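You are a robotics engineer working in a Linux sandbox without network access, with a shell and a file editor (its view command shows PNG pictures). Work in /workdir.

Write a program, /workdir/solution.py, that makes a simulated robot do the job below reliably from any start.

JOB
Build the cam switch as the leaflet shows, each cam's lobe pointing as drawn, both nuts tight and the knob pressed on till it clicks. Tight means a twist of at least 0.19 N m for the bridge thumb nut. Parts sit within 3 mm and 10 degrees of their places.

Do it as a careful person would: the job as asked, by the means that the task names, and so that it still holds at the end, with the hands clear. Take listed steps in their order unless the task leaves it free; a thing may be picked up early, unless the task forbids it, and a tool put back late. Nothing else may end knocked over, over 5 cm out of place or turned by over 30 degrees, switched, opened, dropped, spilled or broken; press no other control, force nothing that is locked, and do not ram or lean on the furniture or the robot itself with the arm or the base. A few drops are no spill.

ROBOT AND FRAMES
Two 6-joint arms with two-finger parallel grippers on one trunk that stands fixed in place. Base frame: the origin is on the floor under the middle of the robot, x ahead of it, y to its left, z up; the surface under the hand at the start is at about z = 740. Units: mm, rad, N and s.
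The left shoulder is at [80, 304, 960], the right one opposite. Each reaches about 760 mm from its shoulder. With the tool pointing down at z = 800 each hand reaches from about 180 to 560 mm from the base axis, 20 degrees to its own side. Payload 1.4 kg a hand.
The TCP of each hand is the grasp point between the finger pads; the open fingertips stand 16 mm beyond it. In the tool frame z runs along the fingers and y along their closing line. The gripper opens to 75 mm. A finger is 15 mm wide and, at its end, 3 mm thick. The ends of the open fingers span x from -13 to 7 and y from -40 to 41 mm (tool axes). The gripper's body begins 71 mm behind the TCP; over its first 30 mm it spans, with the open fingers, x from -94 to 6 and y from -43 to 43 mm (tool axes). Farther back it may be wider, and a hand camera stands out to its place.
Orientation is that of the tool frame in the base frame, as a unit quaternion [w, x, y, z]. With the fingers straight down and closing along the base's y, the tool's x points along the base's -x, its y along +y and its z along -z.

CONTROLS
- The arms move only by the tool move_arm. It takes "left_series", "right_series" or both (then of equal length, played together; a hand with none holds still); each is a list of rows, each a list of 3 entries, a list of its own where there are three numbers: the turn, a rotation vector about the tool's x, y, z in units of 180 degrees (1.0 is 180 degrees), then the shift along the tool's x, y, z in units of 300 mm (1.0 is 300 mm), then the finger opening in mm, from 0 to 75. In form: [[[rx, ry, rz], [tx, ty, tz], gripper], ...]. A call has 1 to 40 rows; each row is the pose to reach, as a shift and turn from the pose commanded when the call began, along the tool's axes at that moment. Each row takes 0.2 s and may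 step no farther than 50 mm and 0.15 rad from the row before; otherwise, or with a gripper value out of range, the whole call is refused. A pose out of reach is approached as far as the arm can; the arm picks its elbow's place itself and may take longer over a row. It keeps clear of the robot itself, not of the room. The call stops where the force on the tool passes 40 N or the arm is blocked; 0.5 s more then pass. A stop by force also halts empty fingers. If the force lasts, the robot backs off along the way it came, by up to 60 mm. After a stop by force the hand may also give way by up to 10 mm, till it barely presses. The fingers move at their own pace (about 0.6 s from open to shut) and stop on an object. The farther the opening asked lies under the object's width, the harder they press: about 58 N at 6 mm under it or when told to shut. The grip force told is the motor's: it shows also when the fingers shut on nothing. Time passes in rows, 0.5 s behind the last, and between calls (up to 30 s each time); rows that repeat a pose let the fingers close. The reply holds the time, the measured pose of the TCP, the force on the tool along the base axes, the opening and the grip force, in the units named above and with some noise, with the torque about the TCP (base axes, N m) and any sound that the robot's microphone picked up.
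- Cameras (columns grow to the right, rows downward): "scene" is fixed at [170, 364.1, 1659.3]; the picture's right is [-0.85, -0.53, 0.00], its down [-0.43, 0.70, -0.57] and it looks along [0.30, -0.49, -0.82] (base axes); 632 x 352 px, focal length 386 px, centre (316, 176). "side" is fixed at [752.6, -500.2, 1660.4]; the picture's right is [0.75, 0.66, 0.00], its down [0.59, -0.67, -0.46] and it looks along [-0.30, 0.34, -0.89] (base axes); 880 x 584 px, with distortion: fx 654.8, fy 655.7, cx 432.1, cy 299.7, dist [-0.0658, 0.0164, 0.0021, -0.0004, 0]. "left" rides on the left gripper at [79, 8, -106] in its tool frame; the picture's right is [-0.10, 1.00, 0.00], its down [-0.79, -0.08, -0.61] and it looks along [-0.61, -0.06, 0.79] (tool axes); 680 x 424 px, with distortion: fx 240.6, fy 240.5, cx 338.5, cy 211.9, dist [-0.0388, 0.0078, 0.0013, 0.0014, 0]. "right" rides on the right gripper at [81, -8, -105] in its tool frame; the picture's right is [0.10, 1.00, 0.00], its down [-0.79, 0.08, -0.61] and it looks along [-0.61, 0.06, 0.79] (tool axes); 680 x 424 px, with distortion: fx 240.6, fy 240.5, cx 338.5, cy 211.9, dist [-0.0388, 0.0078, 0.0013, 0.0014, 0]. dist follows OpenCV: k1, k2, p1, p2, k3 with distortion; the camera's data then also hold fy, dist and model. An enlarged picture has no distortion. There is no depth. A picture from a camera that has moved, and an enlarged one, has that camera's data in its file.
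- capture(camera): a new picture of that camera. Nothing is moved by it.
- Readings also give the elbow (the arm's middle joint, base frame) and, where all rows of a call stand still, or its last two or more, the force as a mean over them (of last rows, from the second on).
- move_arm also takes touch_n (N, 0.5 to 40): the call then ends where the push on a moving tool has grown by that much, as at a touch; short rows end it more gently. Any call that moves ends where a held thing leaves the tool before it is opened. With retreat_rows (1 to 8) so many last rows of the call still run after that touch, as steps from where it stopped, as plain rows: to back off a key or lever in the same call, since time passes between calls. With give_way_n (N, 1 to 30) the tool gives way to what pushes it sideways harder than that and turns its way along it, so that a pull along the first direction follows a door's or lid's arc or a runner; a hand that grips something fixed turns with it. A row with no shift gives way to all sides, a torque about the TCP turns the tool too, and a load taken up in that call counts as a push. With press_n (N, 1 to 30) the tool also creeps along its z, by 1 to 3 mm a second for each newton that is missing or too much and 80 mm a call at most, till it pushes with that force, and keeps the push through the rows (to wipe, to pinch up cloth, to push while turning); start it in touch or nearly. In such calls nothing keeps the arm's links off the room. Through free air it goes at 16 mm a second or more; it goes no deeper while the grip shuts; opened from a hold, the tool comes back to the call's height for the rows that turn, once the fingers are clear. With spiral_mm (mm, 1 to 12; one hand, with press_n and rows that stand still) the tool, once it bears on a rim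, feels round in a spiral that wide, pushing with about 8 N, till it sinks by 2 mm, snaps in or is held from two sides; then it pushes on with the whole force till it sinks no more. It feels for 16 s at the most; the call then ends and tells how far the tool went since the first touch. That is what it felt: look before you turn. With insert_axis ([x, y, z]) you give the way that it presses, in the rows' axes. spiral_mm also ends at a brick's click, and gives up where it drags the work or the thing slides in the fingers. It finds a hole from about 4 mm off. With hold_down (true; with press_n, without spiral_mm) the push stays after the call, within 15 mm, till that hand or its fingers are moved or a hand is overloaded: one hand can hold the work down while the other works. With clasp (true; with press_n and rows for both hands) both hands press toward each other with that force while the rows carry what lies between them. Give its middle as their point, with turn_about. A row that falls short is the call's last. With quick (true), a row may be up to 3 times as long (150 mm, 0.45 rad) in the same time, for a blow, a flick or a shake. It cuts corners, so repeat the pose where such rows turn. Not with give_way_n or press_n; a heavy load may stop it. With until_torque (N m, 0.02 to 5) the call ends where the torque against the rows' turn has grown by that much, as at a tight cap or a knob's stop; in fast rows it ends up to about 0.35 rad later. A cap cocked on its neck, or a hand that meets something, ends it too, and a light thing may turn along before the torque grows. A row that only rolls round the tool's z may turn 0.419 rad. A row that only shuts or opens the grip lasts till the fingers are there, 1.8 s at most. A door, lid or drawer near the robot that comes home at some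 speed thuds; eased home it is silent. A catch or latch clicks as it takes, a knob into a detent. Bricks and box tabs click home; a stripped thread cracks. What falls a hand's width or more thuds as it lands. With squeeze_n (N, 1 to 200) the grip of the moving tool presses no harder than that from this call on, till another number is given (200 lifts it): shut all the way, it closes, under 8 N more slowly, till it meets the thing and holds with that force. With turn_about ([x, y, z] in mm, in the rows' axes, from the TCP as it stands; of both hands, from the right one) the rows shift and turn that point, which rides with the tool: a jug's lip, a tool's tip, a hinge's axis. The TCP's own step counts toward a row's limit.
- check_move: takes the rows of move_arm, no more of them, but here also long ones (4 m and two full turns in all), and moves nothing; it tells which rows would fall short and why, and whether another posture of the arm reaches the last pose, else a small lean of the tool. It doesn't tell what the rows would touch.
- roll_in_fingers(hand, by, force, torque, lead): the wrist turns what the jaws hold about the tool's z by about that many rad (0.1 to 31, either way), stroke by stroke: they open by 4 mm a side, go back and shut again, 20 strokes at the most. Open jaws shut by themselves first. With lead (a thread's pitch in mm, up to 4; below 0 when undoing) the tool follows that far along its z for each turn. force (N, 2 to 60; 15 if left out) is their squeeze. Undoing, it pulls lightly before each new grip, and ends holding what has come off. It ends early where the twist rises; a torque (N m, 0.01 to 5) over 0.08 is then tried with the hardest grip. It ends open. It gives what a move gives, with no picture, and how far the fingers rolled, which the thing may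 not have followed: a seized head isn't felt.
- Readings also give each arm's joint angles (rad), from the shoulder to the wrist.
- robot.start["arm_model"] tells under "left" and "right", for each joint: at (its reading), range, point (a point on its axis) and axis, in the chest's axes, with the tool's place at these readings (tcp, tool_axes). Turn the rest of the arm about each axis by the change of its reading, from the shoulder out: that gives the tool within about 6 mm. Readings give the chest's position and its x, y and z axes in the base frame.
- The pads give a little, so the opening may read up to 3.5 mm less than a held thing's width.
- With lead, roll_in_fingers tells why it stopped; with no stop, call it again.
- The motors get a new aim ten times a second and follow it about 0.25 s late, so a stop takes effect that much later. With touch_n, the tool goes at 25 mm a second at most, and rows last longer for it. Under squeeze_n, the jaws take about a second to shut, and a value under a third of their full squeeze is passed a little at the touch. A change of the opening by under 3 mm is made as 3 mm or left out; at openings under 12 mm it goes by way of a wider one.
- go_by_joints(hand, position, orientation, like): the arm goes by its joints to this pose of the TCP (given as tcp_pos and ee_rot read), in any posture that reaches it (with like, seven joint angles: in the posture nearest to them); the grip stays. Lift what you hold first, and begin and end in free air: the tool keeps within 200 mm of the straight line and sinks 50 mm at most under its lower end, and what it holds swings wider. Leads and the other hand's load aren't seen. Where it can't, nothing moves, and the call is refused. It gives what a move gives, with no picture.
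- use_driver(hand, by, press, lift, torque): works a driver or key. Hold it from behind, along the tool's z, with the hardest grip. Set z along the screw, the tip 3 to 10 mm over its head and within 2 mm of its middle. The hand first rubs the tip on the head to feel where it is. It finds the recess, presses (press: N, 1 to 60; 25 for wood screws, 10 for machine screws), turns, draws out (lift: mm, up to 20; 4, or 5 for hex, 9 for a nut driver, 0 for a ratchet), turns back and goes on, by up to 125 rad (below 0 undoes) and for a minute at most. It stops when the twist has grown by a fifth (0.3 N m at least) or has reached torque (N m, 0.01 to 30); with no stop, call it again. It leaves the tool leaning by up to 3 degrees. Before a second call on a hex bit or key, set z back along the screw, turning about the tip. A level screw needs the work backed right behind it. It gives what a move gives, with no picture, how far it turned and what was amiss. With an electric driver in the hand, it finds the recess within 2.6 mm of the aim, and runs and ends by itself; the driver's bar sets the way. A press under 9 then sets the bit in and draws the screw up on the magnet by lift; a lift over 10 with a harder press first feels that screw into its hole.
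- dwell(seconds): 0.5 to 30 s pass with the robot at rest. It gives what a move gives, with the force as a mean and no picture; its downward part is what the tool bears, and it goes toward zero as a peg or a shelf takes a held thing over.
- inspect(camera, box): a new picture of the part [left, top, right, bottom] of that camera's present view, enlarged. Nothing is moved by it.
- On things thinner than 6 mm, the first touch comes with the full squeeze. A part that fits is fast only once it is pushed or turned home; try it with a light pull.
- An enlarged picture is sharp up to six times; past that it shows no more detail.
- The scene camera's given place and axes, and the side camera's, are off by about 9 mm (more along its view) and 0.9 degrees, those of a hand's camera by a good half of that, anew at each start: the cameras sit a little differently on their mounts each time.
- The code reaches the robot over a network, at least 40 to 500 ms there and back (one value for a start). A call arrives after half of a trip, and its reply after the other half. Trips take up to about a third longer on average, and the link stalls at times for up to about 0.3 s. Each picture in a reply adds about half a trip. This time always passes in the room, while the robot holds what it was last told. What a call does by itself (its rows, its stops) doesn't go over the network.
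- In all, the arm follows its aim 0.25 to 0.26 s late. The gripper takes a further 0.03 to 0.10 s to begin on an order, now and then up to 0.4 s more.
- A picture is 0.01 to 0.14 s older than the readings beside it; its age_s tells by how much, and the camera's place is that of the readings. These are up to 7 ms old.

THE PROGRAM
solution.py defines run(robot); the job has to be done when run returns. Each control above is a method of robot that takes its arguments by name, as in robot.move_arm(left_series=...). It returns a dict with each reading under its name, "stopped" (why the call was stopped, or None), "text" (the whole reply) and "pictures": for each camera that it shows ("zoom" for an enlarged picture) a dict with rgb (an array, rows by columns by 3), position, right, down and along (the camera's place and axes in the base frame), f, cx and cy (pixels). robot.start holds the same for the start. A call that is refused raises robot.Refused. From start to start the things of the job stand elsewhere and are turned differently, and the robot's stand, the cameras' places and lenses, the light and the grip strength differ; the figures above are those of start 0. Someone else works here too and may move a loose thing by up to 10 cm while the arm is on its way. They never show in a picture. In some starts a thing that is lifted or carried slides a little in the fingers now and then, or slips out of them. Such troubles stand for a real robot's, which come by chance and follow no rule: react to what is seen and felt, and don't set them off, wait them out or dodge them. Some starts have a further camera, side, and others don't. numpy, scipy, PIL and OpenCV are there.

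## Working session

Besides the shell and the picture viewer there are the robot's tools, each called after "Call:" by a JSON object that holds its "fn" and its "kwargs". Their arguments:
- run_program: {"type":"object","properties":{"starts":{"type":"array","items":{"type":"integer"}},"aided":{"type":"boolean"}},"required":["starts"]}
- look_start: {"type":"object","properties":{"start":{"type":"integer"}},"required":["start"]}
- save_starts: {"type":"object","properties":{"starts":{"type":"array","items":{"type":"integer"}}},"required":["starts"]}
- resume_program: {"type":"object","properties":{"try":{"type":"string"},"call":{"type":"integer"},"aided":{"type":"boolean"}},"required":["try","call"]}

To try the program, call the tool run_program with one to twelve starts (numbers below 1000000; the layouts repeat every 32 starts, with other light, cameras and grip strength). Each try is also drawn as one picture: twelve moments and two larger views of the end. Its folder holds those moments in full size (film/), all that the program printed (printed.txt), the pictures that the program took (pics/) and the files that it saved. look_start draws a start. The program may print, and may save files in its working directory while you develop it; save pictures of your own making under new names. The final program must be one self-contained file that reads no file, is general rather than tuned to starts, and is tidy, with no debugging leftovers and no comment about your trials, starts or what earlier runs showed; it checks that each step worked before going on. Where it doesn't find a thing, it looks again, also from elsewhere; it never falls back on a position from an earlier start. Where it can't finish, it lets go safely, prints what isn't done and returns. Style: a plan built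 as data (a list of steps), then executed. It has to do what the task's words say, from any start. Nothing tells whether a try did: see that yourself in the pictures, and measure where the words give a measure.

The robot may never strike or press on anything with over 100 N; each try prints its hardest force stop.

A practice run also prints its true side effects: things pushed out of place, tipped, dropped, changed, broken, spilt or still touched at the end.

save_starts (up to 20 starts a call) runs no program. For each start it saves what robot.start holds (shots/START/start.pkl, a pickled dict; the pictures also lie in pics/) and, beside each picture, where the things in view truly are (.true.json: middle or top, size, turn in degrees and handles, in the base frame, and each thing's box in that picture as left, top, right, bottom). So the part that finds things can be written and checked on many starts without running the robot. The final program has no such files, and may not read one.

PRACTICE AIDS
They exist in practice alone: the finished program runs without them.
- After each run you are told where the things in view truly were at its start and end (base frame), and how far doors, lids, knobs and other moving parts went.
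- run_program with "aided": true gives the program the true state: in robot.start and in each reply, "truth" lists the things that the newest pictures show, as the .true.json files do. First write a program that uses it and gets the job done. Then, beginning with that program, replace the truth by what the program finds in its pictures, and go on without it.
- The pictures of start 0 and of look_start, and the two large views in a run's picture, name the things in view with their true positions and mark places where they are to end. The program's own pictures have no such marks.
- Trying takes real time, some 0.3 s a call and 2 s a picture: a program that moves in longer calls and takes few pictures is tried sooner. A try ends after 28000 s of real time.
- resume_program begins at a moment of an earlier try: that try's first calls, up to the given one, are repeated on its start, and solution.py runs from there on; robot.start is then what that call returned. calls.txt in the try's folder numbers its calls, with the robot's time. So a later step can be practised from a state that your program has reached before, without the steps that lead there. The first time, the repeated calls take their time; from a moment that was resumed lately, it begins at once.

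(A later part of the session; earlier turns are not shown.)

```bash
cd /workdir; cat src/30_chain.py src/40_hand.py src/50_calib.py
```

```text
# ---------------------------------------------------------------- arms

MOVING_JOINTS = [0, 1, 3, 4, 5, 6]
LEAST_ELBOW = np.radians(40)  # the readings stray far from the truth on a straighter arm
PLATFORM = np.array([184, 866])  # the robot's own platform lies behind this x and under this z
HAND_OUTLINE = gripper_shape(50, True).samples(3, 40)


class Chain:
    """Closed-form kinematics. The joints are swing, shoulder, elbow, pitch, yaw and roll."""

    def __init__(self, start, side):
        model = start["arm_model"][side]
        chest = pose(start["chest position"], np.array(start["chest axes"]).T)
        upright = np.array([0, 0, 0, 0, np.pi / 2, 0])
        motion, points = chest, []
        for joint, angle in zip(MOVING_JOINTS, upright):
            point, axis = np.array(model["point"][joint]), unit(np.array(model["axis"][joint]))
            points.append(at(motion, point))
            motion = motion @ about(point, turn(axis * (angle - model["at"][joint])))
        swing, shoulder, elbow, pitch, yaw, roll = points
        wrist = np.array([roll[0], swing[1], yaw[2]])
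        self.foot = np.array([swing[0], swing[1], 0])
        self.shoulder = (shoulder - self.foot)[[0, 2]]
        self.links = np.array([norm(elbow - shoulder), norm(pitch - elbow), wrist[2] - pitch[2]])
        self.crook = np.arctan2(elbow[0] - pitch[0], pitch[2] - elbow[2])
        self.tool = at(motion, model["tcp"]) - wrist
        self.limit = np.abs(np.array(model["range"])[MOVING_JOINTS] - upright[:, None]).min(1)

    def forward(self, q):
        lean = np.cumsum(q[..., 1:4], -1) - [0, self.crook, 0]
        out, up = self.shoulder[0] + np.sin(lean) @ self.links, self.shoulder[1] + np.cos(lean) @ self.links
        R = spin(2, q[..., 0]) @ spin(1, lean[..., 2]) @ spin(0, q[..., 4]) @ spin(2, q[..., 5])
        wrist = np.stack([out * np.cos(q[..., 0]), out * np.sin(q[..., 0]), up], -1)
        return pose(self.foot + wrist + R @ self.tool, R)

    def stretch(self, q):
        return self.links[0] * np.sin(q[1]) + self.links[1] * np.sin(q[1] + q[2] - self.crook)

    def joints(self, T):
        """The joint angles for poses; beyond reach the elbow comes out straight."""
        x, y, z = np.moveaxis(T[..., :3, 3] - T[..., :3, :3] @ self.tool - self.foot, -1, 0)
        swing = np.arctan2(y, x)
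        R = spin(2, -swing) @ T[..., :3, :3]
        lean = np.arctan2(R[..., 0, 2], R[..., 2, 2]) % (2 * np.pi)
        upper, fore, hand = self.links
        out = np.hypot(x, y) - self.shoulder[0] - hand * np.sin(lean)
        up = z - self.shoulder[1] - hand * np.cos(lean)
        bend = np.arccos(np.clip((out ** 2 + up ** 2 - upper ** 2 - fore ** 2) / (2 * upper * fore), -1, 1))
        shoulder = np.arctan2(out, up) - np.arctan2(fore * np.sin(bend), upper + fore * np.cos(bend))
        elbow = bend + self.crook
        return np.stack([swing, shoulder, elbow, lean - shoulder - elbow,
                         -np.arcsin(np.clip(R[..., 1, 2], -1, 1)), np.arctan2(R[..., 1, 0], R[..., 1, 1])], -1)

    def slack(self, q):
        """The least angle left to any joint's end; 100 mm left to the platform count as 1 rad."""
        room = self.limit - np.abs(q) - 0.09
        room[..., 2] = np.minimum(q[..., 2] - LEAST_ELBOW, 2.5 - q[..., 2])
        T = self.forward(q)[..., [0, 2], :]
        clear = (T[..., :3] @ HAND_OUTLINE.T + (T[..., 3] - PLATFORM)[..., None]).max(-2).min(-1)
        return np.minimum(room.min(-1), clear / 100)
# How far each joint's aim has to lead it before it moves, upward and downward in its reading,
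# and how much farther for each metre that the arm is stretched out.
FRICTION = np.radians([[0.5, 0.55, 0.9, 0.95, 0.95, 0.8], [-0.5, -0.5, -1.15, -1.0, -0.95, -0.85]])
FRICTION_GROWTH = np.radians([[0, 2.45, 0, 0, 0, 0], [0, -3.3, 0, 0, 0, 0]])
# A one-row pulse moves a joint by this share of its size beyond a threshold.
PULSE_GAIN = np.array([1, 1, 1, 0.5, 0.48, 0.42])
PULSE_THRESHOLD = np.radians([0, 0, 0, 1.05, 1.3, 1.15])
STIFFNESS = np.array([80, 80, 80, 10, 10, 10])  # N m for each rad that a joint is off its aim
WRIST, FINE = [3, 4, 5], [1, 3, 4, 5]
CARRY_HEIGHT = 885.0


def camera_pose(picture):
    axes = np.array([picture["right"], picture["down"], picture["along"]]).T
    return pose(picture["position"], Rotation.from_matrix(axes).as_matrix())


def row_lengths(A, B):
    """How many rows of move_arm it takes from one pose to another."""
    return max(norm(B[:3, 3] - A[:3, 3]) / 48, norm(turn_of(inv(A) @ B)) / 0.145)


class Hand:
    """One arm with its gripper and camera. Poses given to and by it are true ones, not readings."""

    def __init__(self, robot, side):
        self.robot, self.side = robot, side
        self.sign = 1 if side == "left" else -1
        self.chain = Chain(robot.start, side)
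        self.errors = np.zeros(15)  # joint offsets behind the tool's turn, those behind its place, a shift
        self.friction = np.zeros((2, 6))  # what this arm has beyond the usual
        self.thresholds = np.tile(PULSE_THRESHOLD, (2, 1))  # upward and downward
        self.take_in(robot.start)
        self.aim, self.aim_known = self.read, False
        self.opening = 75
        self.lens = robot.start["pictures"][side]
        self.mount = self.stated_mount = inv(self.read) @ camera_pose(self.lens)
        self.looks = 0
        self.base = None  # where this hand last saw the base
        self.grip = None  # the tool's pose in the frame of the part that it holds
        self.grip_seen = False

    # ---- where it is

    def take_in(self, reply):
        self.read = pose(reply[self.side + "_tcp_pos"],
                         Rotation.from_quat(np.roll(reply[self.side + "_ee_rot"], -1)).as_matrix())
        self.width = reply[self.side + "_gripper_width"]
        self.reply = reply

    @property
    def q(self):
        return self.chain.joints(self.read)

    @property
    def tool(self):
        return self.forward(self.q)

    def forward(self, q, errors=None):
        turned, placed, shift = np.split(self.errors if errors is None else errors, [6, 12])
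        return pose(self.chain.forward(q + placed)[..., :3, 3] + shift, self.chain.forward(q + turned)[..., :3, :3])

    def joints(self, T):
        read = T
        for _ in range(3):
            q = self.chain.joints(read)
            read, got = self.chain.forward(q), self.forward(q)
            read = pose(read[..., :3, 3] + T[..., :3, 3] - got[..., :3, 3], (read @ inv(got) @ T)[..., :3, :3])
        return self.chain.joints(read)

    def slack(self, T):
        return np.minimum(self.chain.slack(self.joints(T)), self.chain.slack(self.chain.joints(T)))

    # ---- seeing

    def look(self, points):
        """An enlarged picture of the place that the points span."""
        local = at(inv(self.tool @ self.mount), points)
        flat = np.clip(local[:, :2] / np.maximum(local[:, 2:], 1), -1.6, 1.6)
        square = (flat ** 2).sum(1, keepdims=True)
        k1, k2 = self.lens["dist"][:2]
        pixels = flat * (1 + k1 * square + k2 * square ** 2) * self.lens["f"] + [self.lens["cx"], self.lens["cy"]]
        size = np.array(self.lens["rgb"].shape[1::-1])
        low, high = np.clip(pixels.min(0), 0, size), np.clip(pixels.max(0), 0, size)
        half = np.maximum((high - low) / 2, size / 12)
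        middle = np.clip((low + high) / 2, half, size - half)
        box = np.r_[middle - half, middle + half].round(1).tolist()
        picture = self.robot.inspect(camera=self.side, box=box)["pictures"]["zoom"]
        self.looks += 1
        self.stated_mount = blend(self.stated_mount, inv(self.read) @ camera_pose(picture), 1 / min(self.looks, 15))
        self.read = camera_pose(picture) @ inv(self.stated_mount)
        return View(picture, self.tool @ self.mount)

    def fingers(self):
        """The gripper as a screen for fits."""
        return gripper_shape(round(self.width * 2) / 2), self.tool

    # ---- moving

    def send(self, aims, openings=None, **options):
        """Plays joint aims as rows, filled in and split into calls as the limits ask."""
        rows, last = [], self.aim
        for q, opening in zip(aims, [self.opening] * len(aims) if openings is None else openings):
            T = self.chain.forward(q)
            count = max(1, int(np.ceil(row_lengths(last, T))))
            rows += [(blend(last, T, k / count), opening) for k in range(1, count + 1)]
            last = T
        while rows:
            batch, rows = rows[:40], rows[40:]
            steps = [(inv(self.aim) @ T, opening) for T, opening in batch]
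            series = [[(turn_of(S) / np.pi).tolist(), (S[:3, 3] / 300).tolist(), float(opening)] for S, opening in steps]
            self.take_in(self.robot.move_arm(**{self.side + "_series": series}, **options))
            self.aim, self.opening = batch[-1]
            if self.reply["stopped"] or "out of reach" in self.reply["text"]:
                self.aim, self.aim_known = self.read, False
                return False
        return True

    def ramp(self, poses, start, pace=0.8):
        """Joint aims that ease along poses from the joints at start, each leading its joint by the friction."""
        path = [start] + list(self.joints(np.array(poses)))
        read = self.chain.forward(np.array(path))
        marks = np.cumsum([0] + [row_lengths(A, B) + 1e-6 for A, B in zip(read, read[1:])])
        strides = np.r_[0.4, 0.8, np.ones(max(0, int(np.ceil(marks[-1] / pace - 2.1)))), 0.55, 0.25, 0.1]
        stops = np.cumsum(strides) / strides.sum() * marks[-1]
        qs = np.array([np.interp(stops, marks, joint) for joint in np.transpose(path)]).T
        aims, way, held = [], np.zeros(6), start.copy()
        for q in qs:
            due = np.abs(q - held) > np.radians(0.15)
            way[due], held[due] = np.sign(q - held)[due], q[due]
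            leads = FRICTION + self.friction + FRICTION_GROWTH * self.chain.stretch(q) / 1000
            aims.append(q + np.select([way > 0, way < 0], leads))
        return aims + aims[-1:] * 2 + [qs[-1]]

    def pressing(self, q, force):
        """How far the joints' aims have to lead for the pads to press down with that force."""
        heights = (self.chain.forward(q + 1e-3 * np.eye(7, 6)) @ [*PAD, 1])[:, 2]
        return force * (heights[6] - heights[:6]) / STIFFNESS

    @property
    def twist(self):
        """The lesser of two measures of the torque about the upright: the reading, and how far the wrist lags."""
        lag = self.chain.joints(self.aim)[5] - self.q[5]
        return min(abs(self.reply[self.side + "_ft_torque"][2]), abs(STIFFNESS[5] * lag))

    def follow(self, poses, free=True, opening=None, push=0):
        """Goes along poses, changing the opening at the highest. A free move also teaches the friction."""
        aims = self.ramp(poses, self.q)
        aims[:-1] = [q + self.pressing(q, push) for q in aims[:-1]]
        heights = self.chain.forward(np.array(aims))[:, 2, 3]
        risen = np.maximum.accumulate(heights > heights.max() - 8)
        if not self.send(aims, np.where(risen, self.opening if opening is None else opening, self.opening)):
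            raise Trouble(f"the {self.side} arm was stopped on its way")
        if free:
            lead, short = aims[-2] - aims[-1], np.clip(aims[-1] - self.q, -0.008, 0.008)
            self.friction = np.clip(self.friction + 0.2 * short * [lead > 0, lead < 0], -0.009, 0.009)

    @staticmethod
    def line(A, B):
        count = int(np.ceil(row_lengths(A, B) * 2)) + 1
        return [blend(A, B, k / count) for k in range(1, count + 1)]

    def glide(self, *goals, **options):
        """Goes along straight lines through the goals."""
        self.follow([T for A, B in zip([self.tool, *goals], goals) for T in self.line(A, B)], **options)

    def climb(self, T):
        """Poses from T straight up to carrying height, drawn in toward the shoulder only where reach asks."""
        inward = unit((self.chain.foot - T[:3, 3]) * [1, 1, 0])
        ups = np.arange(0, max(1, CARRY_HEIGHT + 5 - T[2, 3]), 10)
        poses = shifted(T, ups[:, None, None] * UP + np.outer(np.arange(0, 120, 3), inward))
        return list(poses[np.arange(len(ups)), np.argmax(np.minimum(self.slack(poses), min(0.01, self.slack(T))), 1)])

    def travel(self, goal, opening=None):
        """Goes up, over everything that stands on the table and down to the goal."""
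        if self.slack(goal) < -0.05:
            raise Trouble(f"a place is out of the {self.side} arm's reach")
        if not self.aim_known:
            self.send(self.ramp(self.climb(self.tool), self.q))
            self.fix_aim()
        up, down = self.climb(self.tool), self.climb(goal)[::-1]
        share = np.linspace(0, 1, 20)[1:-1, None]
        over = self.forward(self.joints(up[-1]) * (1 - share) + self.joints(down[0]) * share)
        over[:, 2, 3] = np.maximum(over[:, 2, 3], min(up[-1][2, 3], down[0][2, 3]))
        self.follow(up + list(over) + down, opening=opening)

    def fix_aim(self):
        """Rows count from the robot's own aim; after a stop it is set anew, in free air."""
        here = self.read
        try:
            self.take_in(self.robot.go_by_joints(
                hand=self.side, position=here[:3, 3].tolist(), like=list(self.reply[self.side + "_joint angles"]),
                orientation=np.roll(Rotation.from_matrix(here[:3, :3]).as_quat(), 1).tolist()))
            self.aim, self.aim_known = here, True
        except self.robot.Refused:
            pass

    def steps_to(self, goal, point):
        """Shoulder and wrist steps that bring a point of the tool and its heading to the goal's.

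        Also gives how far each of these steps moves the point."""
        q, here = self.q, self.tool
        moves = np.array([np.r_[at(T, point) - at(here, point), turn_of(T @ inv(here))[2]]
                          for T in [*self.forward(q + np.eye(6)[FINE] * 1e-3), goal]])
        steps, shifts = np.zeros(6), np.zeros((6, 3))
        steps[FINE] = np.linalg.solve(moves[:4].T, moves[4]) * 1e-3
        shifts[FINE] = moves[:4, :3] * steps[FINE, None] * 1e3
        return steps, shifts

    def line_up(self, goal, point, tolerance, reach=12):
        """Nudges the wrist till the shoulder alone would bring the tool to the goal.

        Reach is how far the work extends from the point. Says whether it was lined up already."""
        for count in range(3):
            steps, shifts = self.steps_to(goal, point)
            miss = norm(shifts[WRIST].sum(0)) + reach * abs(steps[5])
            trace('  lineup', count, miss, np.degrees(steps[FINE]), shifts[1, 2])
            if miss < tolerance:
                break
            steps[:3] = 0
            due = np.abs(steps) * [0, 0, 0, 250, 170, 45 + reach] > tolerance / 4
            ways, q = due * np.array([steps > 0, steps < 0]), self.q
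            size = np.minimum(np.abs(steps) / PULSE_GAIN + (ways * self.thresholds).sum(0), np.radians(4.5))
            self.send([q + due * np.sign(steps) * size, q + due * steps])
            short = np.clip(np.sign(steps) * (q + steps - self.q) / PULSE_GAIN, -0.008, 0.008)
            self.thresholds = np.clip(self.thresholds + 0.4 * ways * short, *np.radians([0.4, 2.6]))
        return count == 0

    def swung(self, T, height):
        """Where the shoulder alone takes a tool pose when it lifts the fingertips by that height."""
        q, step = self.joints(T), np.eye(6)[1] * 1e-3
        return self.forward(q + step * height / (at(self.forward(q + step), PAD) - at(T, PAD))[2])

    def sink(self, depth):
        self.follow([self.swung(self.tool, -depth)], free=False)

    def set_opening(self, opening, **options):
        self.send([self.q] * 2, [self.opening, opening], **options)

    def shut(self, squeeze=200):
        self.set_opening(0, squeeze_n=squeeze)

    def park(self):
        rest = pose([300, self.sign * 330, 960], pointing(0, 5))
        if norm(self.tool[:3, 3] - rest[:3, 3]) > 60:
            self.travel(rest)


# ---------------------------------------------------------------- learning the robot's errors

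BASE_MIDDLE = np.array([0, 0, 45.0])
BASE_SPAN = np.vstack([level(rect(150, 90), 0), level(rect(124, 20), 100)])


def span(middle, reach):
    """The corners of a cube."""
    return middle + reach * np.array(list(product((-1, 1), repeat=3)))


def levelled(base):
    return pose(at(base, BASE_MIDDLE) - BASE_MIDDLE, rz(heading(base[:3, 0])))


def viewing(hand, point, yaw, tilt, distance, ahead=14):
    """The tool pose that has the point in sight, so many degrees clear of the fingertips.

    The tilt is raised as far as reach asks."""
    R = pointing(yaw, tilt + np.arange(0, 50, 3))
    sight = R @ ry(ahead) @ hand.mount[:3, 2]
    poses = pose(point - distance * sight - R @ hand.mount[:3, 3], R)
    return poses[np.argmax(np.minimum(hand.slack(poses), 0.25))]


def learn_mount(hand):
    """Finds where the camera sits by looking at the fingers over the bare table."""
    for place in ([320, 280], [310, 200], [310, 370]):
        hand.travel(pose([place[0], hand.sign * place[1], 900], pointing(0, -10)))
        sights = []
        for opening in (70, 46, 20):
            hand.set_opening(opening)
            view = hand.look(at(hand.tool, [(7, y, z) for y in (-54, 54) for z in (-40, 34)]))
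            view.camera = hand.mount
            sights.append((gripper_shape(hand.width), view))
        guesses = shifted(pose(), np.outer(np.arange(-12, 13, 3), hand.mount[:3, 2]))
        fits = [fit(sights, pose(at(T, [5, 0, 10]) - [5, 0, 10]), (10, 6, 3, 3), spread=[8] * 3 + [0.4] * 3)
                for T in search(sights[0][0], guesses, sights[0][1], 40, 1)[:3]]
        T, score = max(fits, key=score_of)
        trace('mount', hand.side, T[:3, 3], np.degrees(turn_of(T)), [round(f[1], 2) for f in fits])
        if score > 0.45:
            hand.mount = inv(T) @ hand.mount
            return
    raise Trouble(f"the {hand.side} camera does not show its fingers clearly")


def find_base(hand, shape):
    """Tries every turn and place of the base in a wide picture. Gives the picture and the pose."""
    for y, yaw in ((0, -25), (120, -5), (-120, -40), (0, 0)):
        middle = np.array([510, hand.sign * y, BASE_HEIGHT])
        hand.travel(viewing(hand, middle + 30 * UP, hand.sign * yaw, 12, 400, 18))
        view = hand.look(middle + np.vstack([level(rect(230, 560), z) for z in (0, 100)]))
        guesses = [pose(middle + [0, aside, 0], R) for aside in range(-180, 181, 90) for R in rz(np.arange(0, 360, 8))]
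        T, score = best_of(shape, guesses, view, 70, 1, [hand.fingers()], 10)
        view = hand.look(at(T, BASE_SPAN * 1.3))
        guesses = [shifted(T @ pose(R=R), T[:3, 2] * z) for R in rz([-5, 0, 5, 175, 180, 185]) for z in (-15, 0, 15)]
        T, score = best_of(shape, guesses, view, 50, 2, [hand.fingers()], 12)
        trace('find base', hand.side, T[:3, 3], heading(T[:3, 0]), score)
        if score > 0.55:
            return view, T
    raise Trouble(f"the {hand.side} camera does not find the base")


def calibrate(hands):
    """Looks at the base from several sides with each hand and learns how far the readings are off."""
    sightings = []
    for hand in hands:
        learn_mount(hand)
        view, base = find_base(hand, BASE)
        sightings.append((hand, hand.q, inv(view.camera) @ base))
        learn_errors(hands, sightings, base)
        outward = heading(hand.base[:3, 3] - hand.chain.foot)
        for yaw, tilt, distance in ((-35, 10, 290), (0, 25, 270), (35, 10, 290), (0, 0, 270)):
            stand = viewing(hand, at(hand.base, BASE_MIDDLE), outward + yaw, tilt, distance)
            if hand.slack(stand) > 0.05:
                hand.travel(stand)
                view = hand.look(at(hand.base, BASE_SPAN * 1.15))
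                base, score = track(BASE, [view], hand.base, 20, [hand.fingers()])
                trace('base view', score)
                if score > 0.4:
                    sightings.append((hand, hand.q, inv(view.camera) @ base))
                    learn_errors(hands, sightings, hand.base)
        hand.park()


def learn_errors(hands, sightings, base):
    """Fits the arms' errors and the base's place to sightings of (hand, joints, base in the camera's frame)."""
    def base_at(x):
        return pose([x[0], x[1], BASE_HEIGHT], rz(x[2]))

    def misses(x):
        errors = dict(zip(hands, x[3:].reshape(-1, 15) * scale))
        out = [x[3:]]
        for hand, q, seen in sightings:
            M = inv(base_at(x)) @ hand.forward(q, errors[hand]) @ hand.mount @ seen
            out += [at(M, BASE_MIDDLE) - BASE_MIDDLE, np.degrees(turn_of(M)) / 0.25]
        return np.concatenate(out)

    scale = np.r_[np.radians([0.7, 0.01, 0.01, 3, 3, 4] + [0.7] * 6), 8, 8, 8]
    start = np.r_[base[:2, 3], heading(base[:, 0]), np.concatenate([hand.errors / scale for hand in hands])]
    best = least_squares(misses, start, loss="soft_l1", f_scale=2)
    for hand, errors in zip(hands, best.x[3:].reshape(-1, 15)):
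        hand.errors, hand.base = errors * scale, base_at(best.x)
    trace('errors', np.abs(best.fun[30:]).reshape(-1, 6).max(1), best.x[:3])
```

```bash
cd /workdir; cat src/60_find.py src/70_grips.py
```

```text
# ---------------------------------------------------------------- finding parts

CELL = 2.0
BOARD, CLUTTER = 8.0, 28.0  # heights of the boards, and the most that a loose thing reaches, over the table
LEAFLET_SLOPE = 2.2


def tones_of(view):
    red, green, blue = np.moveaxis(np.log(view.image + 6), -1, 0)
    return np.dstack([(red + green + blue) / 3, red - blue, green - (red + blue) / 2])


def silhouette(view, shape, T, grow=1):
    mask = np.zeros(view.size[::-1], np.uint8)
    for corners in shape.pieces:
        local = at(inv(view.camera) @ T, corners)
        if local[:, 2].min() > 5:
            cv2.fillConvexPoly(mask, cv2.convexHull(view.project(local).round().astype(np.int32)), 1)
    return cv2.dilate(mask, np.ones((2 * grow + 1,) * 2, np.uint8)) > 0


class Survey:
    """What a wide picture tells of a stretch of the table: where things are and how high they stand."""

    def __init__(self, view, screens, middle):
        self.view, self.origin = view, np.array([190, middle - 340])
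        self.grid = self.origin + CELL * np.stack(np.mgrid[:295, :340], -1)
        self.hidden = np.any([silhouette(view, *screen, 3) for screen in screens], axis=0)
        tones = tones_of(view)
        self.table_tone = np.median(self.flat(tones, 0)[self.flat(~self.hidden, 0) > 0], axis=0)
        self.tones = tones - self.table_tone

    def flat(self, image, height):
        """The picture laid out on the grid as if all in it were at that height."""
        pixels = self.view.pixel(np.dstack([self.grid, np.full(self.grid.shape[:2], TABLE + height)]))
        return cv2.remap(image.astype(np.float32), pixels.astype(np.float32), None, cv2.INTER_LINEAR)

    def spots(self, kind):
        """Places that have the kind's colour over about its area, the likeliest first."""
        alike = (norm((self.tones - kind.tone) / kind.tolerance, axis=-1) < 1.9) & ~self.hidden
        mask = ndimage.binary_fill_holes(ndimage.binary_closing(self.flat(alike, 13) > 0.5))
        mask = ndimage.binary_opening(mask, np.ones((4, 4)))
        (labels, count), depth = ndimage.label(mask), CELL * ndimage.distance_transform_edt(mask)
        spots = []
        for label in range(1, count + 1):
            cells = self.grid[labels == label]
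            share, place = len(cells) * CELL ** 2 / kind.area, cells.mean(0)
            thin = np.log(8 / min(8, depth[labels == label].max()))
            if 0.12 < share < 6 and place[0] < 700:
                spots.append((max(abs(np.log(share)), 0.5) + 2 * thin + place[0] / 500, np.r_[place, TABLE + 13]))
        return [place for _, place in sorted(spots, key=lambda spot: spot[0])]

    def heights(self, without=None):
        """Heights over the table of the ground and of all that stands on it, leaving one (shape, pose) out."""
        bright, warm, green = np.moveaxis(cv2.blur(self.tones, (3, 3)), -1, 0)
        contrast = bright - cv2.medianBlur(np.uint8(np.clip(bright * 100 + 128, 0, 255)), 61) / 100 + 1.28
        bare = (np.abs(green) < 0.07) & (warm > -0.1) & (warm < 0.24) & (bright > -0.6) & (contrast > -0.33)
        bare &= (contrast < 0.09) | ((warm > 0.1) & (bright < 0.38))
        unknown = self.hidden | (silhouette(self.view, *without, 3) if without else False)
        thing = ndimage.binary_closing(ndimage.binary_opening(~bare & ~unknown, np.ones((4, 4))), np.ones((7, 7)))
        bare &= ~ndimage.binary_dilation(thing, iterations=3)
        nearest = ndimage.distance_transform_edt(~bare | unknown, return_distances=False, return_indices=True)
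        board = ndimage.binary_opening((warm > 0.075)[tuple(nearest)], np.ones((9, 9)))
        ground = BOARD * (self.flat(board, BOARD) > 0.5)
        top, standing = ground.copy(), np.ones(ground.shape, bool)
        for height in np.arange(4, CLUTTER + 1, 4):
            standing &= (height <= ground) | (self.flat(thing, height) > 0.5)
            top[standing] = np.maximum(top[standing], height)
        leaflet = ndimage.binary_closing((top > ground) & (self.grid[..., 0] > 660), np.ones((5, 5)))
        leaflet = ndimage.binary_opening(ndimage.binary_fill_holes(leaflet), np.ones((18, 18)))
        return ground, top + LEAFLET_SLOPE * CELL * np.cumsum(np.maximum.accumulate(leaflet, 0), 0)

    def cells(self, points):
        index = ((points[..., :2] - self.origin) / CELL).round().astype(int)
        return tuple(np.moveaxis(np.clip(index, 0, np.array(self.grid.shape[:2]) - 1), -1, 0))

    def surroundings(self, kind, T):
        """Heights round a part, as a function of the offset from its foot."""
        ground, top = self.heights((kind.shape, T))
        eye, middle = self.view.camera[:3, 3], at(T, kind.middle)
        corners = at(T, kind.shape.corners)
        low = corners[corners[:, 2] < corners[:, 2].min() + 1]
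        for support in (0, BOARD):
            place = eye + (middle - eye) * (TABLE + support - eye[2]) / (kind.lowest(T) - eye[2])
            if ground[self.cells(place + (low - middle) * 0.8)].mean() < 0.4 * BOARD:
                break
        top = ndimage.maximum_filter(top, 3) - support
        return lambda offsets: top[self.cells(place + offsets)]


def bare_table(offsets):
    return np.zeros(offsets.shape[:-1])


def has_colour(kind, view, T, table_tone):
    inner = at(T, kind.middle + 0.6 * (kind.shape.corners - kind.middle))
    pixels = view.pixel(inner)
    x, y = pixels[view.inside(pixels)].round().astype(int).T
    return len(x) > 3 and norm((np.median(tones_of(view)[y, x], 0) - table_tone - kind.tone) / kind.tolerance) < 3.5


def recognise(kind, view, place, radius, screens):
    """Tries every way that the part may lie or lean near a place. Gives the best pose and its score."""
    scale = view.f / norm(place - view.camera[:3, 3])
    step = 4 if kind.radius > 40 else 12
    leans = [turn(np.radians(angle) * np.r_[way, 0]) for angle in ((10,) if kind.radius > 40 else (20, 38))
             for way in ring(1, 8)]
    yaws = rz(np.arange(0, 360, step))
    groups = [(0, yaws[:1] if kind.round else yaws), (0.02, leans if kind.round else [a @ b for a in leans for b in yaws])]
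    groups += [(0.04, yaws @ face) for face, _ in kind.faces[1:]]
    found = []
    for doubt, turns in groups:
        guesses = [pose(place - R @ kind.middle, R) for R in turns]
        for T in search(kind.shape, guesses, view, radius * scale, max(2, round(scale / 1.7)), screens)[:4]:
            T, score = kind.fit(view, T, (9, 5, 3, 3), screens, [30] * 3 + [12] * 3)
            found.append((T, score - doubt))
        if max([score for _, score in found], default=0) > 0.8:
            break
    return max(found, key=score_of, default=(None, 0))


# ---------------------------------------------------------------- choosing grips
# Every choice has a cost that stands for its risk; what cannot be done costs inf.

REST_SPOTS = [(345, y, TABLE) for y in (-170, 0, 170)]
REST_COST = 2.0
HOVER = 14.0
MOST_LEAN = 52
STROKE_STEP = 5  # degrees
TIP_CORNERS = np.array([(7, 0, 16), (-5, 0, 16)]) - PAD
WOBBLES = np.array([about(PAD, R) for R in (rx(0), rx(8), rx(-8), rz(10), rz(-10))])
WOBBLE_COSTS = np.array([0, 0.7, 0.7, 0.7, 0.7])


@cache
def gripper_points(opening):
    return gripper_shape(opening, True).samples(5, 5)


@cache
def assembly(count):
    """The base with the parts of the first so many steps on it. They have some play, so their edges count less."""
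    shape = base_shape()
    for step in PLAN[:count]:
        shape.add(step.kind.shape, step.seat, 0.2)
    return shape


@cache
def skyline(count):
    return assembly(count).samples(9, np.array([2.5, 2.5, 1e3]))


def reach_cost(hand, tools):
    cost = np.full(tools.shape[:-2], np.inf)
    upright = lean(tools) < MOST_LEAN
    slack = hand.slack(tools[upright])
    cost[upright] = np.where(slack > 0.02, np.maximum(0, 0.6 - 3 * slack), np.inf)
    return cost


def rise(tools, opening, floor):
    """How far tools have to rise to clear a floor; what lies farther from the tips keeps more distance."""
    local = gripper_points(round(opening))
    points = local @ tools[:, :3, :3].transpose(0, 2, 1) + tools[:, None, :3, 3]
    return (floor(points) - points[..., 2] + 0.06 * (16 - local[:, 2])).max(1, initial=-np.inf)


def floor_round(hand, foot, surroundings):
    def floor(points):
        x, y, _ = np.moveaxis(np.abs(at(inv(hand.base), points)), -1, 0)
        base = BASE_HEIGHT + np.select([(x < 68) & (y < 28), (x < 75) & (y < 45)], [104, 16], -50)
        return np.maximum(foot[2] + surroundings(points - foot), base)
    return floor


def upward(tools):
    """The steepest way out of a grip: square to the closing line."""
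    way = UP - tools[..., 2, 1, None] * tools[..., :3, 1]
    return way / np.maximum(norm(way, axis=-1, keepdims=True), 1e-6)


def grasps(hand, kind, T, tools, later, surroundings):
    """Rates tool poses, indexed [..., jaw, roll], for taking a part at pose T.

    Gives their costs, the poses raised clear of the floor, and the openings to come with."""
    floor = floor_round(hand, kind.foot(T), surroundings)
    width, half, cost = (np.broadcast_to(data, tools.shape[:-2]).copy() for data in kind.jaw_data)
    cost += later + reach_cost(hand, tools) + np.maximum(0, lean(tools) - 25) / 50 + 1.5 * tools[..., 2, 1] ** 2
    cost[cost > np.sort(cost, axis=None)[:1200][-1]] = np.inf
    tools, openings = tools.copy(), width + 16
    for size in np.unique(width[np.isfinite(cost)]):
        some = np.isfinite(cost) & (width == size)
        way = upward(tools[some])
        shut, tight, roomy, wide = (rise(tools[some], size + 2 * gap, floor) / way[:, 2] for gap in (0, 4.5, 8, 12))
        lift = np.maximum(np.maximum(shut, tight) + 1, 0)
        overlap = half[some] - lift - (TIP_CORNERS @ tools[some][:, :3, :3].transpose(0, 2, 1) @ way[..., None]).min((1, 2))
        cost[some] += np.where(overlap > 2.5, 0.15 * np.maximum(0, 7 - overlap), np.inf)
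        cost[some] += 0.6 * (roomy > lift) + 0.2 * (wide > lift) + 0.05 * np.maximum(0, lift - 4)
        openings[some] -= 7 * (roomy > lift)
        tools[some] = shifted(tools[some], way * (lift - np.clip(6.5 - overlap, 0, 2.5))[:, None])
    return cost, tools, openings


@cache
def rests_of(kind):
    """The poses in which a part may be set down on the table, and by how much it may lean there."""
    rests = [(kind.lying(np.array(spot, float), yaw @ face), play) for spot in REST_SPOTS
             for yaw in rz(np.arange(0, 360, 30)) for face, play in kind.faces if play]
    return tuple(np.array(column) for column in zip(*rests))


@cache
def rest_costs(hand, kind):
    return np.array([grasps(hand, kind, T, T @ kind.grips, 0, bare_table)[0] for T in rests_of(kind)[0]])


def seatings(hand, number, grips, width):
    """Rates grips for seating a step's part. Gives costs and the heights to let go at, by spin and grip."""
    step = PLAN[number]
    tools = step.seat @ step.kind.spins[:, None] @ grips
    cost = reach_cost(hand, hand.base @ tools) + reach_cost(hand, hand.base @ shifted(tools, UP * (step.travel + 2 * HOVER)))
    edge_on = np.degrees(np.arccos(-tools[..., 2, :3] @ unit(PAD - hand.mount[:3, 3])))
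    cost += np.maximum(0, lean(tools) - 20) / 25 + np.maximum(0, edge_on - 60) / 8
    cost[cost > np.sort(cost, axis=None)[:400][-1]] = np.inf
    some, drop = np.isfinite(cost), np.full(cost.shape, step.stop)
    for opening in (width + 2.5, width + 13):
        shape, low = gripper_shape(round(opening * 2) / 2, True), []
        for T in inv(tools[some]):
            enter, leave = shape.crossings(at(T, skyline(number)), T[:3, 2], 0.8)
            low.append(-np.min(enter, where=enter < leave, initial=np.inf))
        around = rise(tools[some], opening, lambda p: np.where((np.abs(p[..., :2]) < [85, 55]).all(-1), PLATE_TOP, CLUTTER))
        drop[some] = np.max([drop[some], low, around], axis=0)
    return np.where(drop <= step.most_drop, cost + drop / 20, np.inf), drop


def best_stroke(hands, step):
    """The hand and the run of grips with which it turns a round part on its post best: far, and with little lean."""
    angles, tilts, options = np.arange(75, -76, -STROKE_STEP), np.arange(0, 45, 3), []
    half = len(angles) // 2
    for hand in hands:
        seat = hand.base @ step.seat
        outward = heading(seat[:3, 3] - hand.chain.foot) - heading(seat[:3, 0])
        grips = pose([0, 0, 11.5], rz(angles) @ pointing(outward, tilts)[:, None]) @ pose(-PAD)
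        free = np.minimum(*(hand.slack(shifted(seat, UP * height) @ grips) for height in (0, step.stop + 1))) > 0.04
        free[:, half] &= hand.slack(shifted(seat, UP * (step.travel + HOVER)) @ grips[:, half]) > 0
        for tilt, run, count in zip(tilts, grips, np.cumprod((free & free[:, ::-1])[:, half:], 1).sum(1)):
            if count > 4:
                options.append((tilt / 25 + 10 / count, hand, run[half - count + 1:half + count]))
    if not options:
        raise Trouble(f"the {step.kind.name} cannot be reached on its post")
    return min(options, key=lambda option: option[0])[1:]


class Route:
    """The cost that is left once a hand has a step's part in some grip, with rests on the table if need be."""

    def __init__(self, hands, number):
        self.number, self.kind = number, PLAN[number].kind
        kind, plays = self.kind, rests_of(self.kind)[1][:, None, None]
        seated = {hand: np.array([seatings(hand, number, grips, width)[0].min(0)
                                  for grips, (width,) in zip(kind.grips, kind.jaw_data[0])]) for hand in hands}
        release = {hand: np.min([np.where(abs(tip) <= plays, np.roll(rest_costs(hand, kind), tip // 6, -1) + abs(tip) / 40, np.inf)
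                                 for tip in range(-24, 25, 6)], axis=0) for hand in hands}
        self.left = seated
        for _ in range(3):
            self.from_rest = REST_COST + np.min([(rest_costs(hand, kind) + self.left[hand]).min((1, 2)) for hand in hands], axis=0)
            self.left = {hand: np.minimum(seated[hand], (release[hand] + self.from_rest[:, None, None]).min(0)) for hand in hands}

    def grasp(self, hand, T, surroundings, near=None):
        """The best way to take the part at pose T, as (cost, tool pose, opening); near is a tool pose to keep to."""
        tools = (T @ self.kind.spins)[:, None, None, None] @ self.kind.grips @ WOBBLES[:, None, None]
        later = self.left[hand] + WOBBLE_COSTS[:, None, None]
        if near is not None:
            later = later + 0.5 * np.arccos(np.clip(((tools[..., :3, :3] * near[:3, :3]).sum((-1, -2)) - 1) / 2, -1, 1))
        cost, tools, openings = grasps(hand, self.kind, T, tools, later, surroundings)
        best = np.unravel_index(cost.argmin(), cost.shape)
        return cost[best], tools[best], openings[best]

    def seating(self, hand):
        """The best way to seat the held part, as (cost, spin, height over the seat to let go at)."""
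        cost, drop = seatings(hand, self.number, hand.grip[None], hand.width + 2)
        return cost.min(), self.kind.spins[cost.argmin()], drop.flat[cost.argmin()]

    def resting(self, hand):
        """The best way to set the held part down, as (cost, tool pose, pose it will lie in).

        Where none leads on to the seat, it is laid down anyhow."""
        kind, tool = self.kind, pose([345, hand.sign * 170, TABLE], pointing(0, 10))
        lift = max(TABLE - kind.lowest(tool @ inv(hand.grip)), *rise(tool[None], hand.width + 12, lambda points: TABLE))
        options = [(1e3, shifted(tool, UP * lift), None)]
        spun = kind.spins @ hand.grip
        grip = spun[np.argmax(np.abs(spun[:, 1, 1]))] if kind.round else hand.grip
        for rest, play, later in zip(*rests_of(kind), self.from_rest):
            if np.isfinite(later):
                tools = rest @ grip @ pose(PAD) @ pose(R=ry(np.arange(-play, play + 1, 6))) @ pose(-PAD)
                parts = tools @ inv(grip)
                tips = np.degrees(np.arccos(np.clip((parts @ inv(rest))[:, 2, 2], -1, 1)))
                tools = shifted(tools, np.outer([TABLE - kind.lowest(T) for T in parts], UP))
                fall = np.maximum(rise(tools, hand.width + 12, floor_round(hand, kind.foot(rest), bare_table)), 0)
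                cost = later + reach_cost(hand, tools) + tips / 40 + np.maximum(0, lean(tools) - 25) / 50
                cost += np.where(fall < 8, np.maximum(fall - 3, 0) / 5, np.inf)
                options.append((cost.min(), shifted(tools, np.outer(fall, UP))[cost.argmin()], rest))
        return min(options, key=lambda option: option[0])
```

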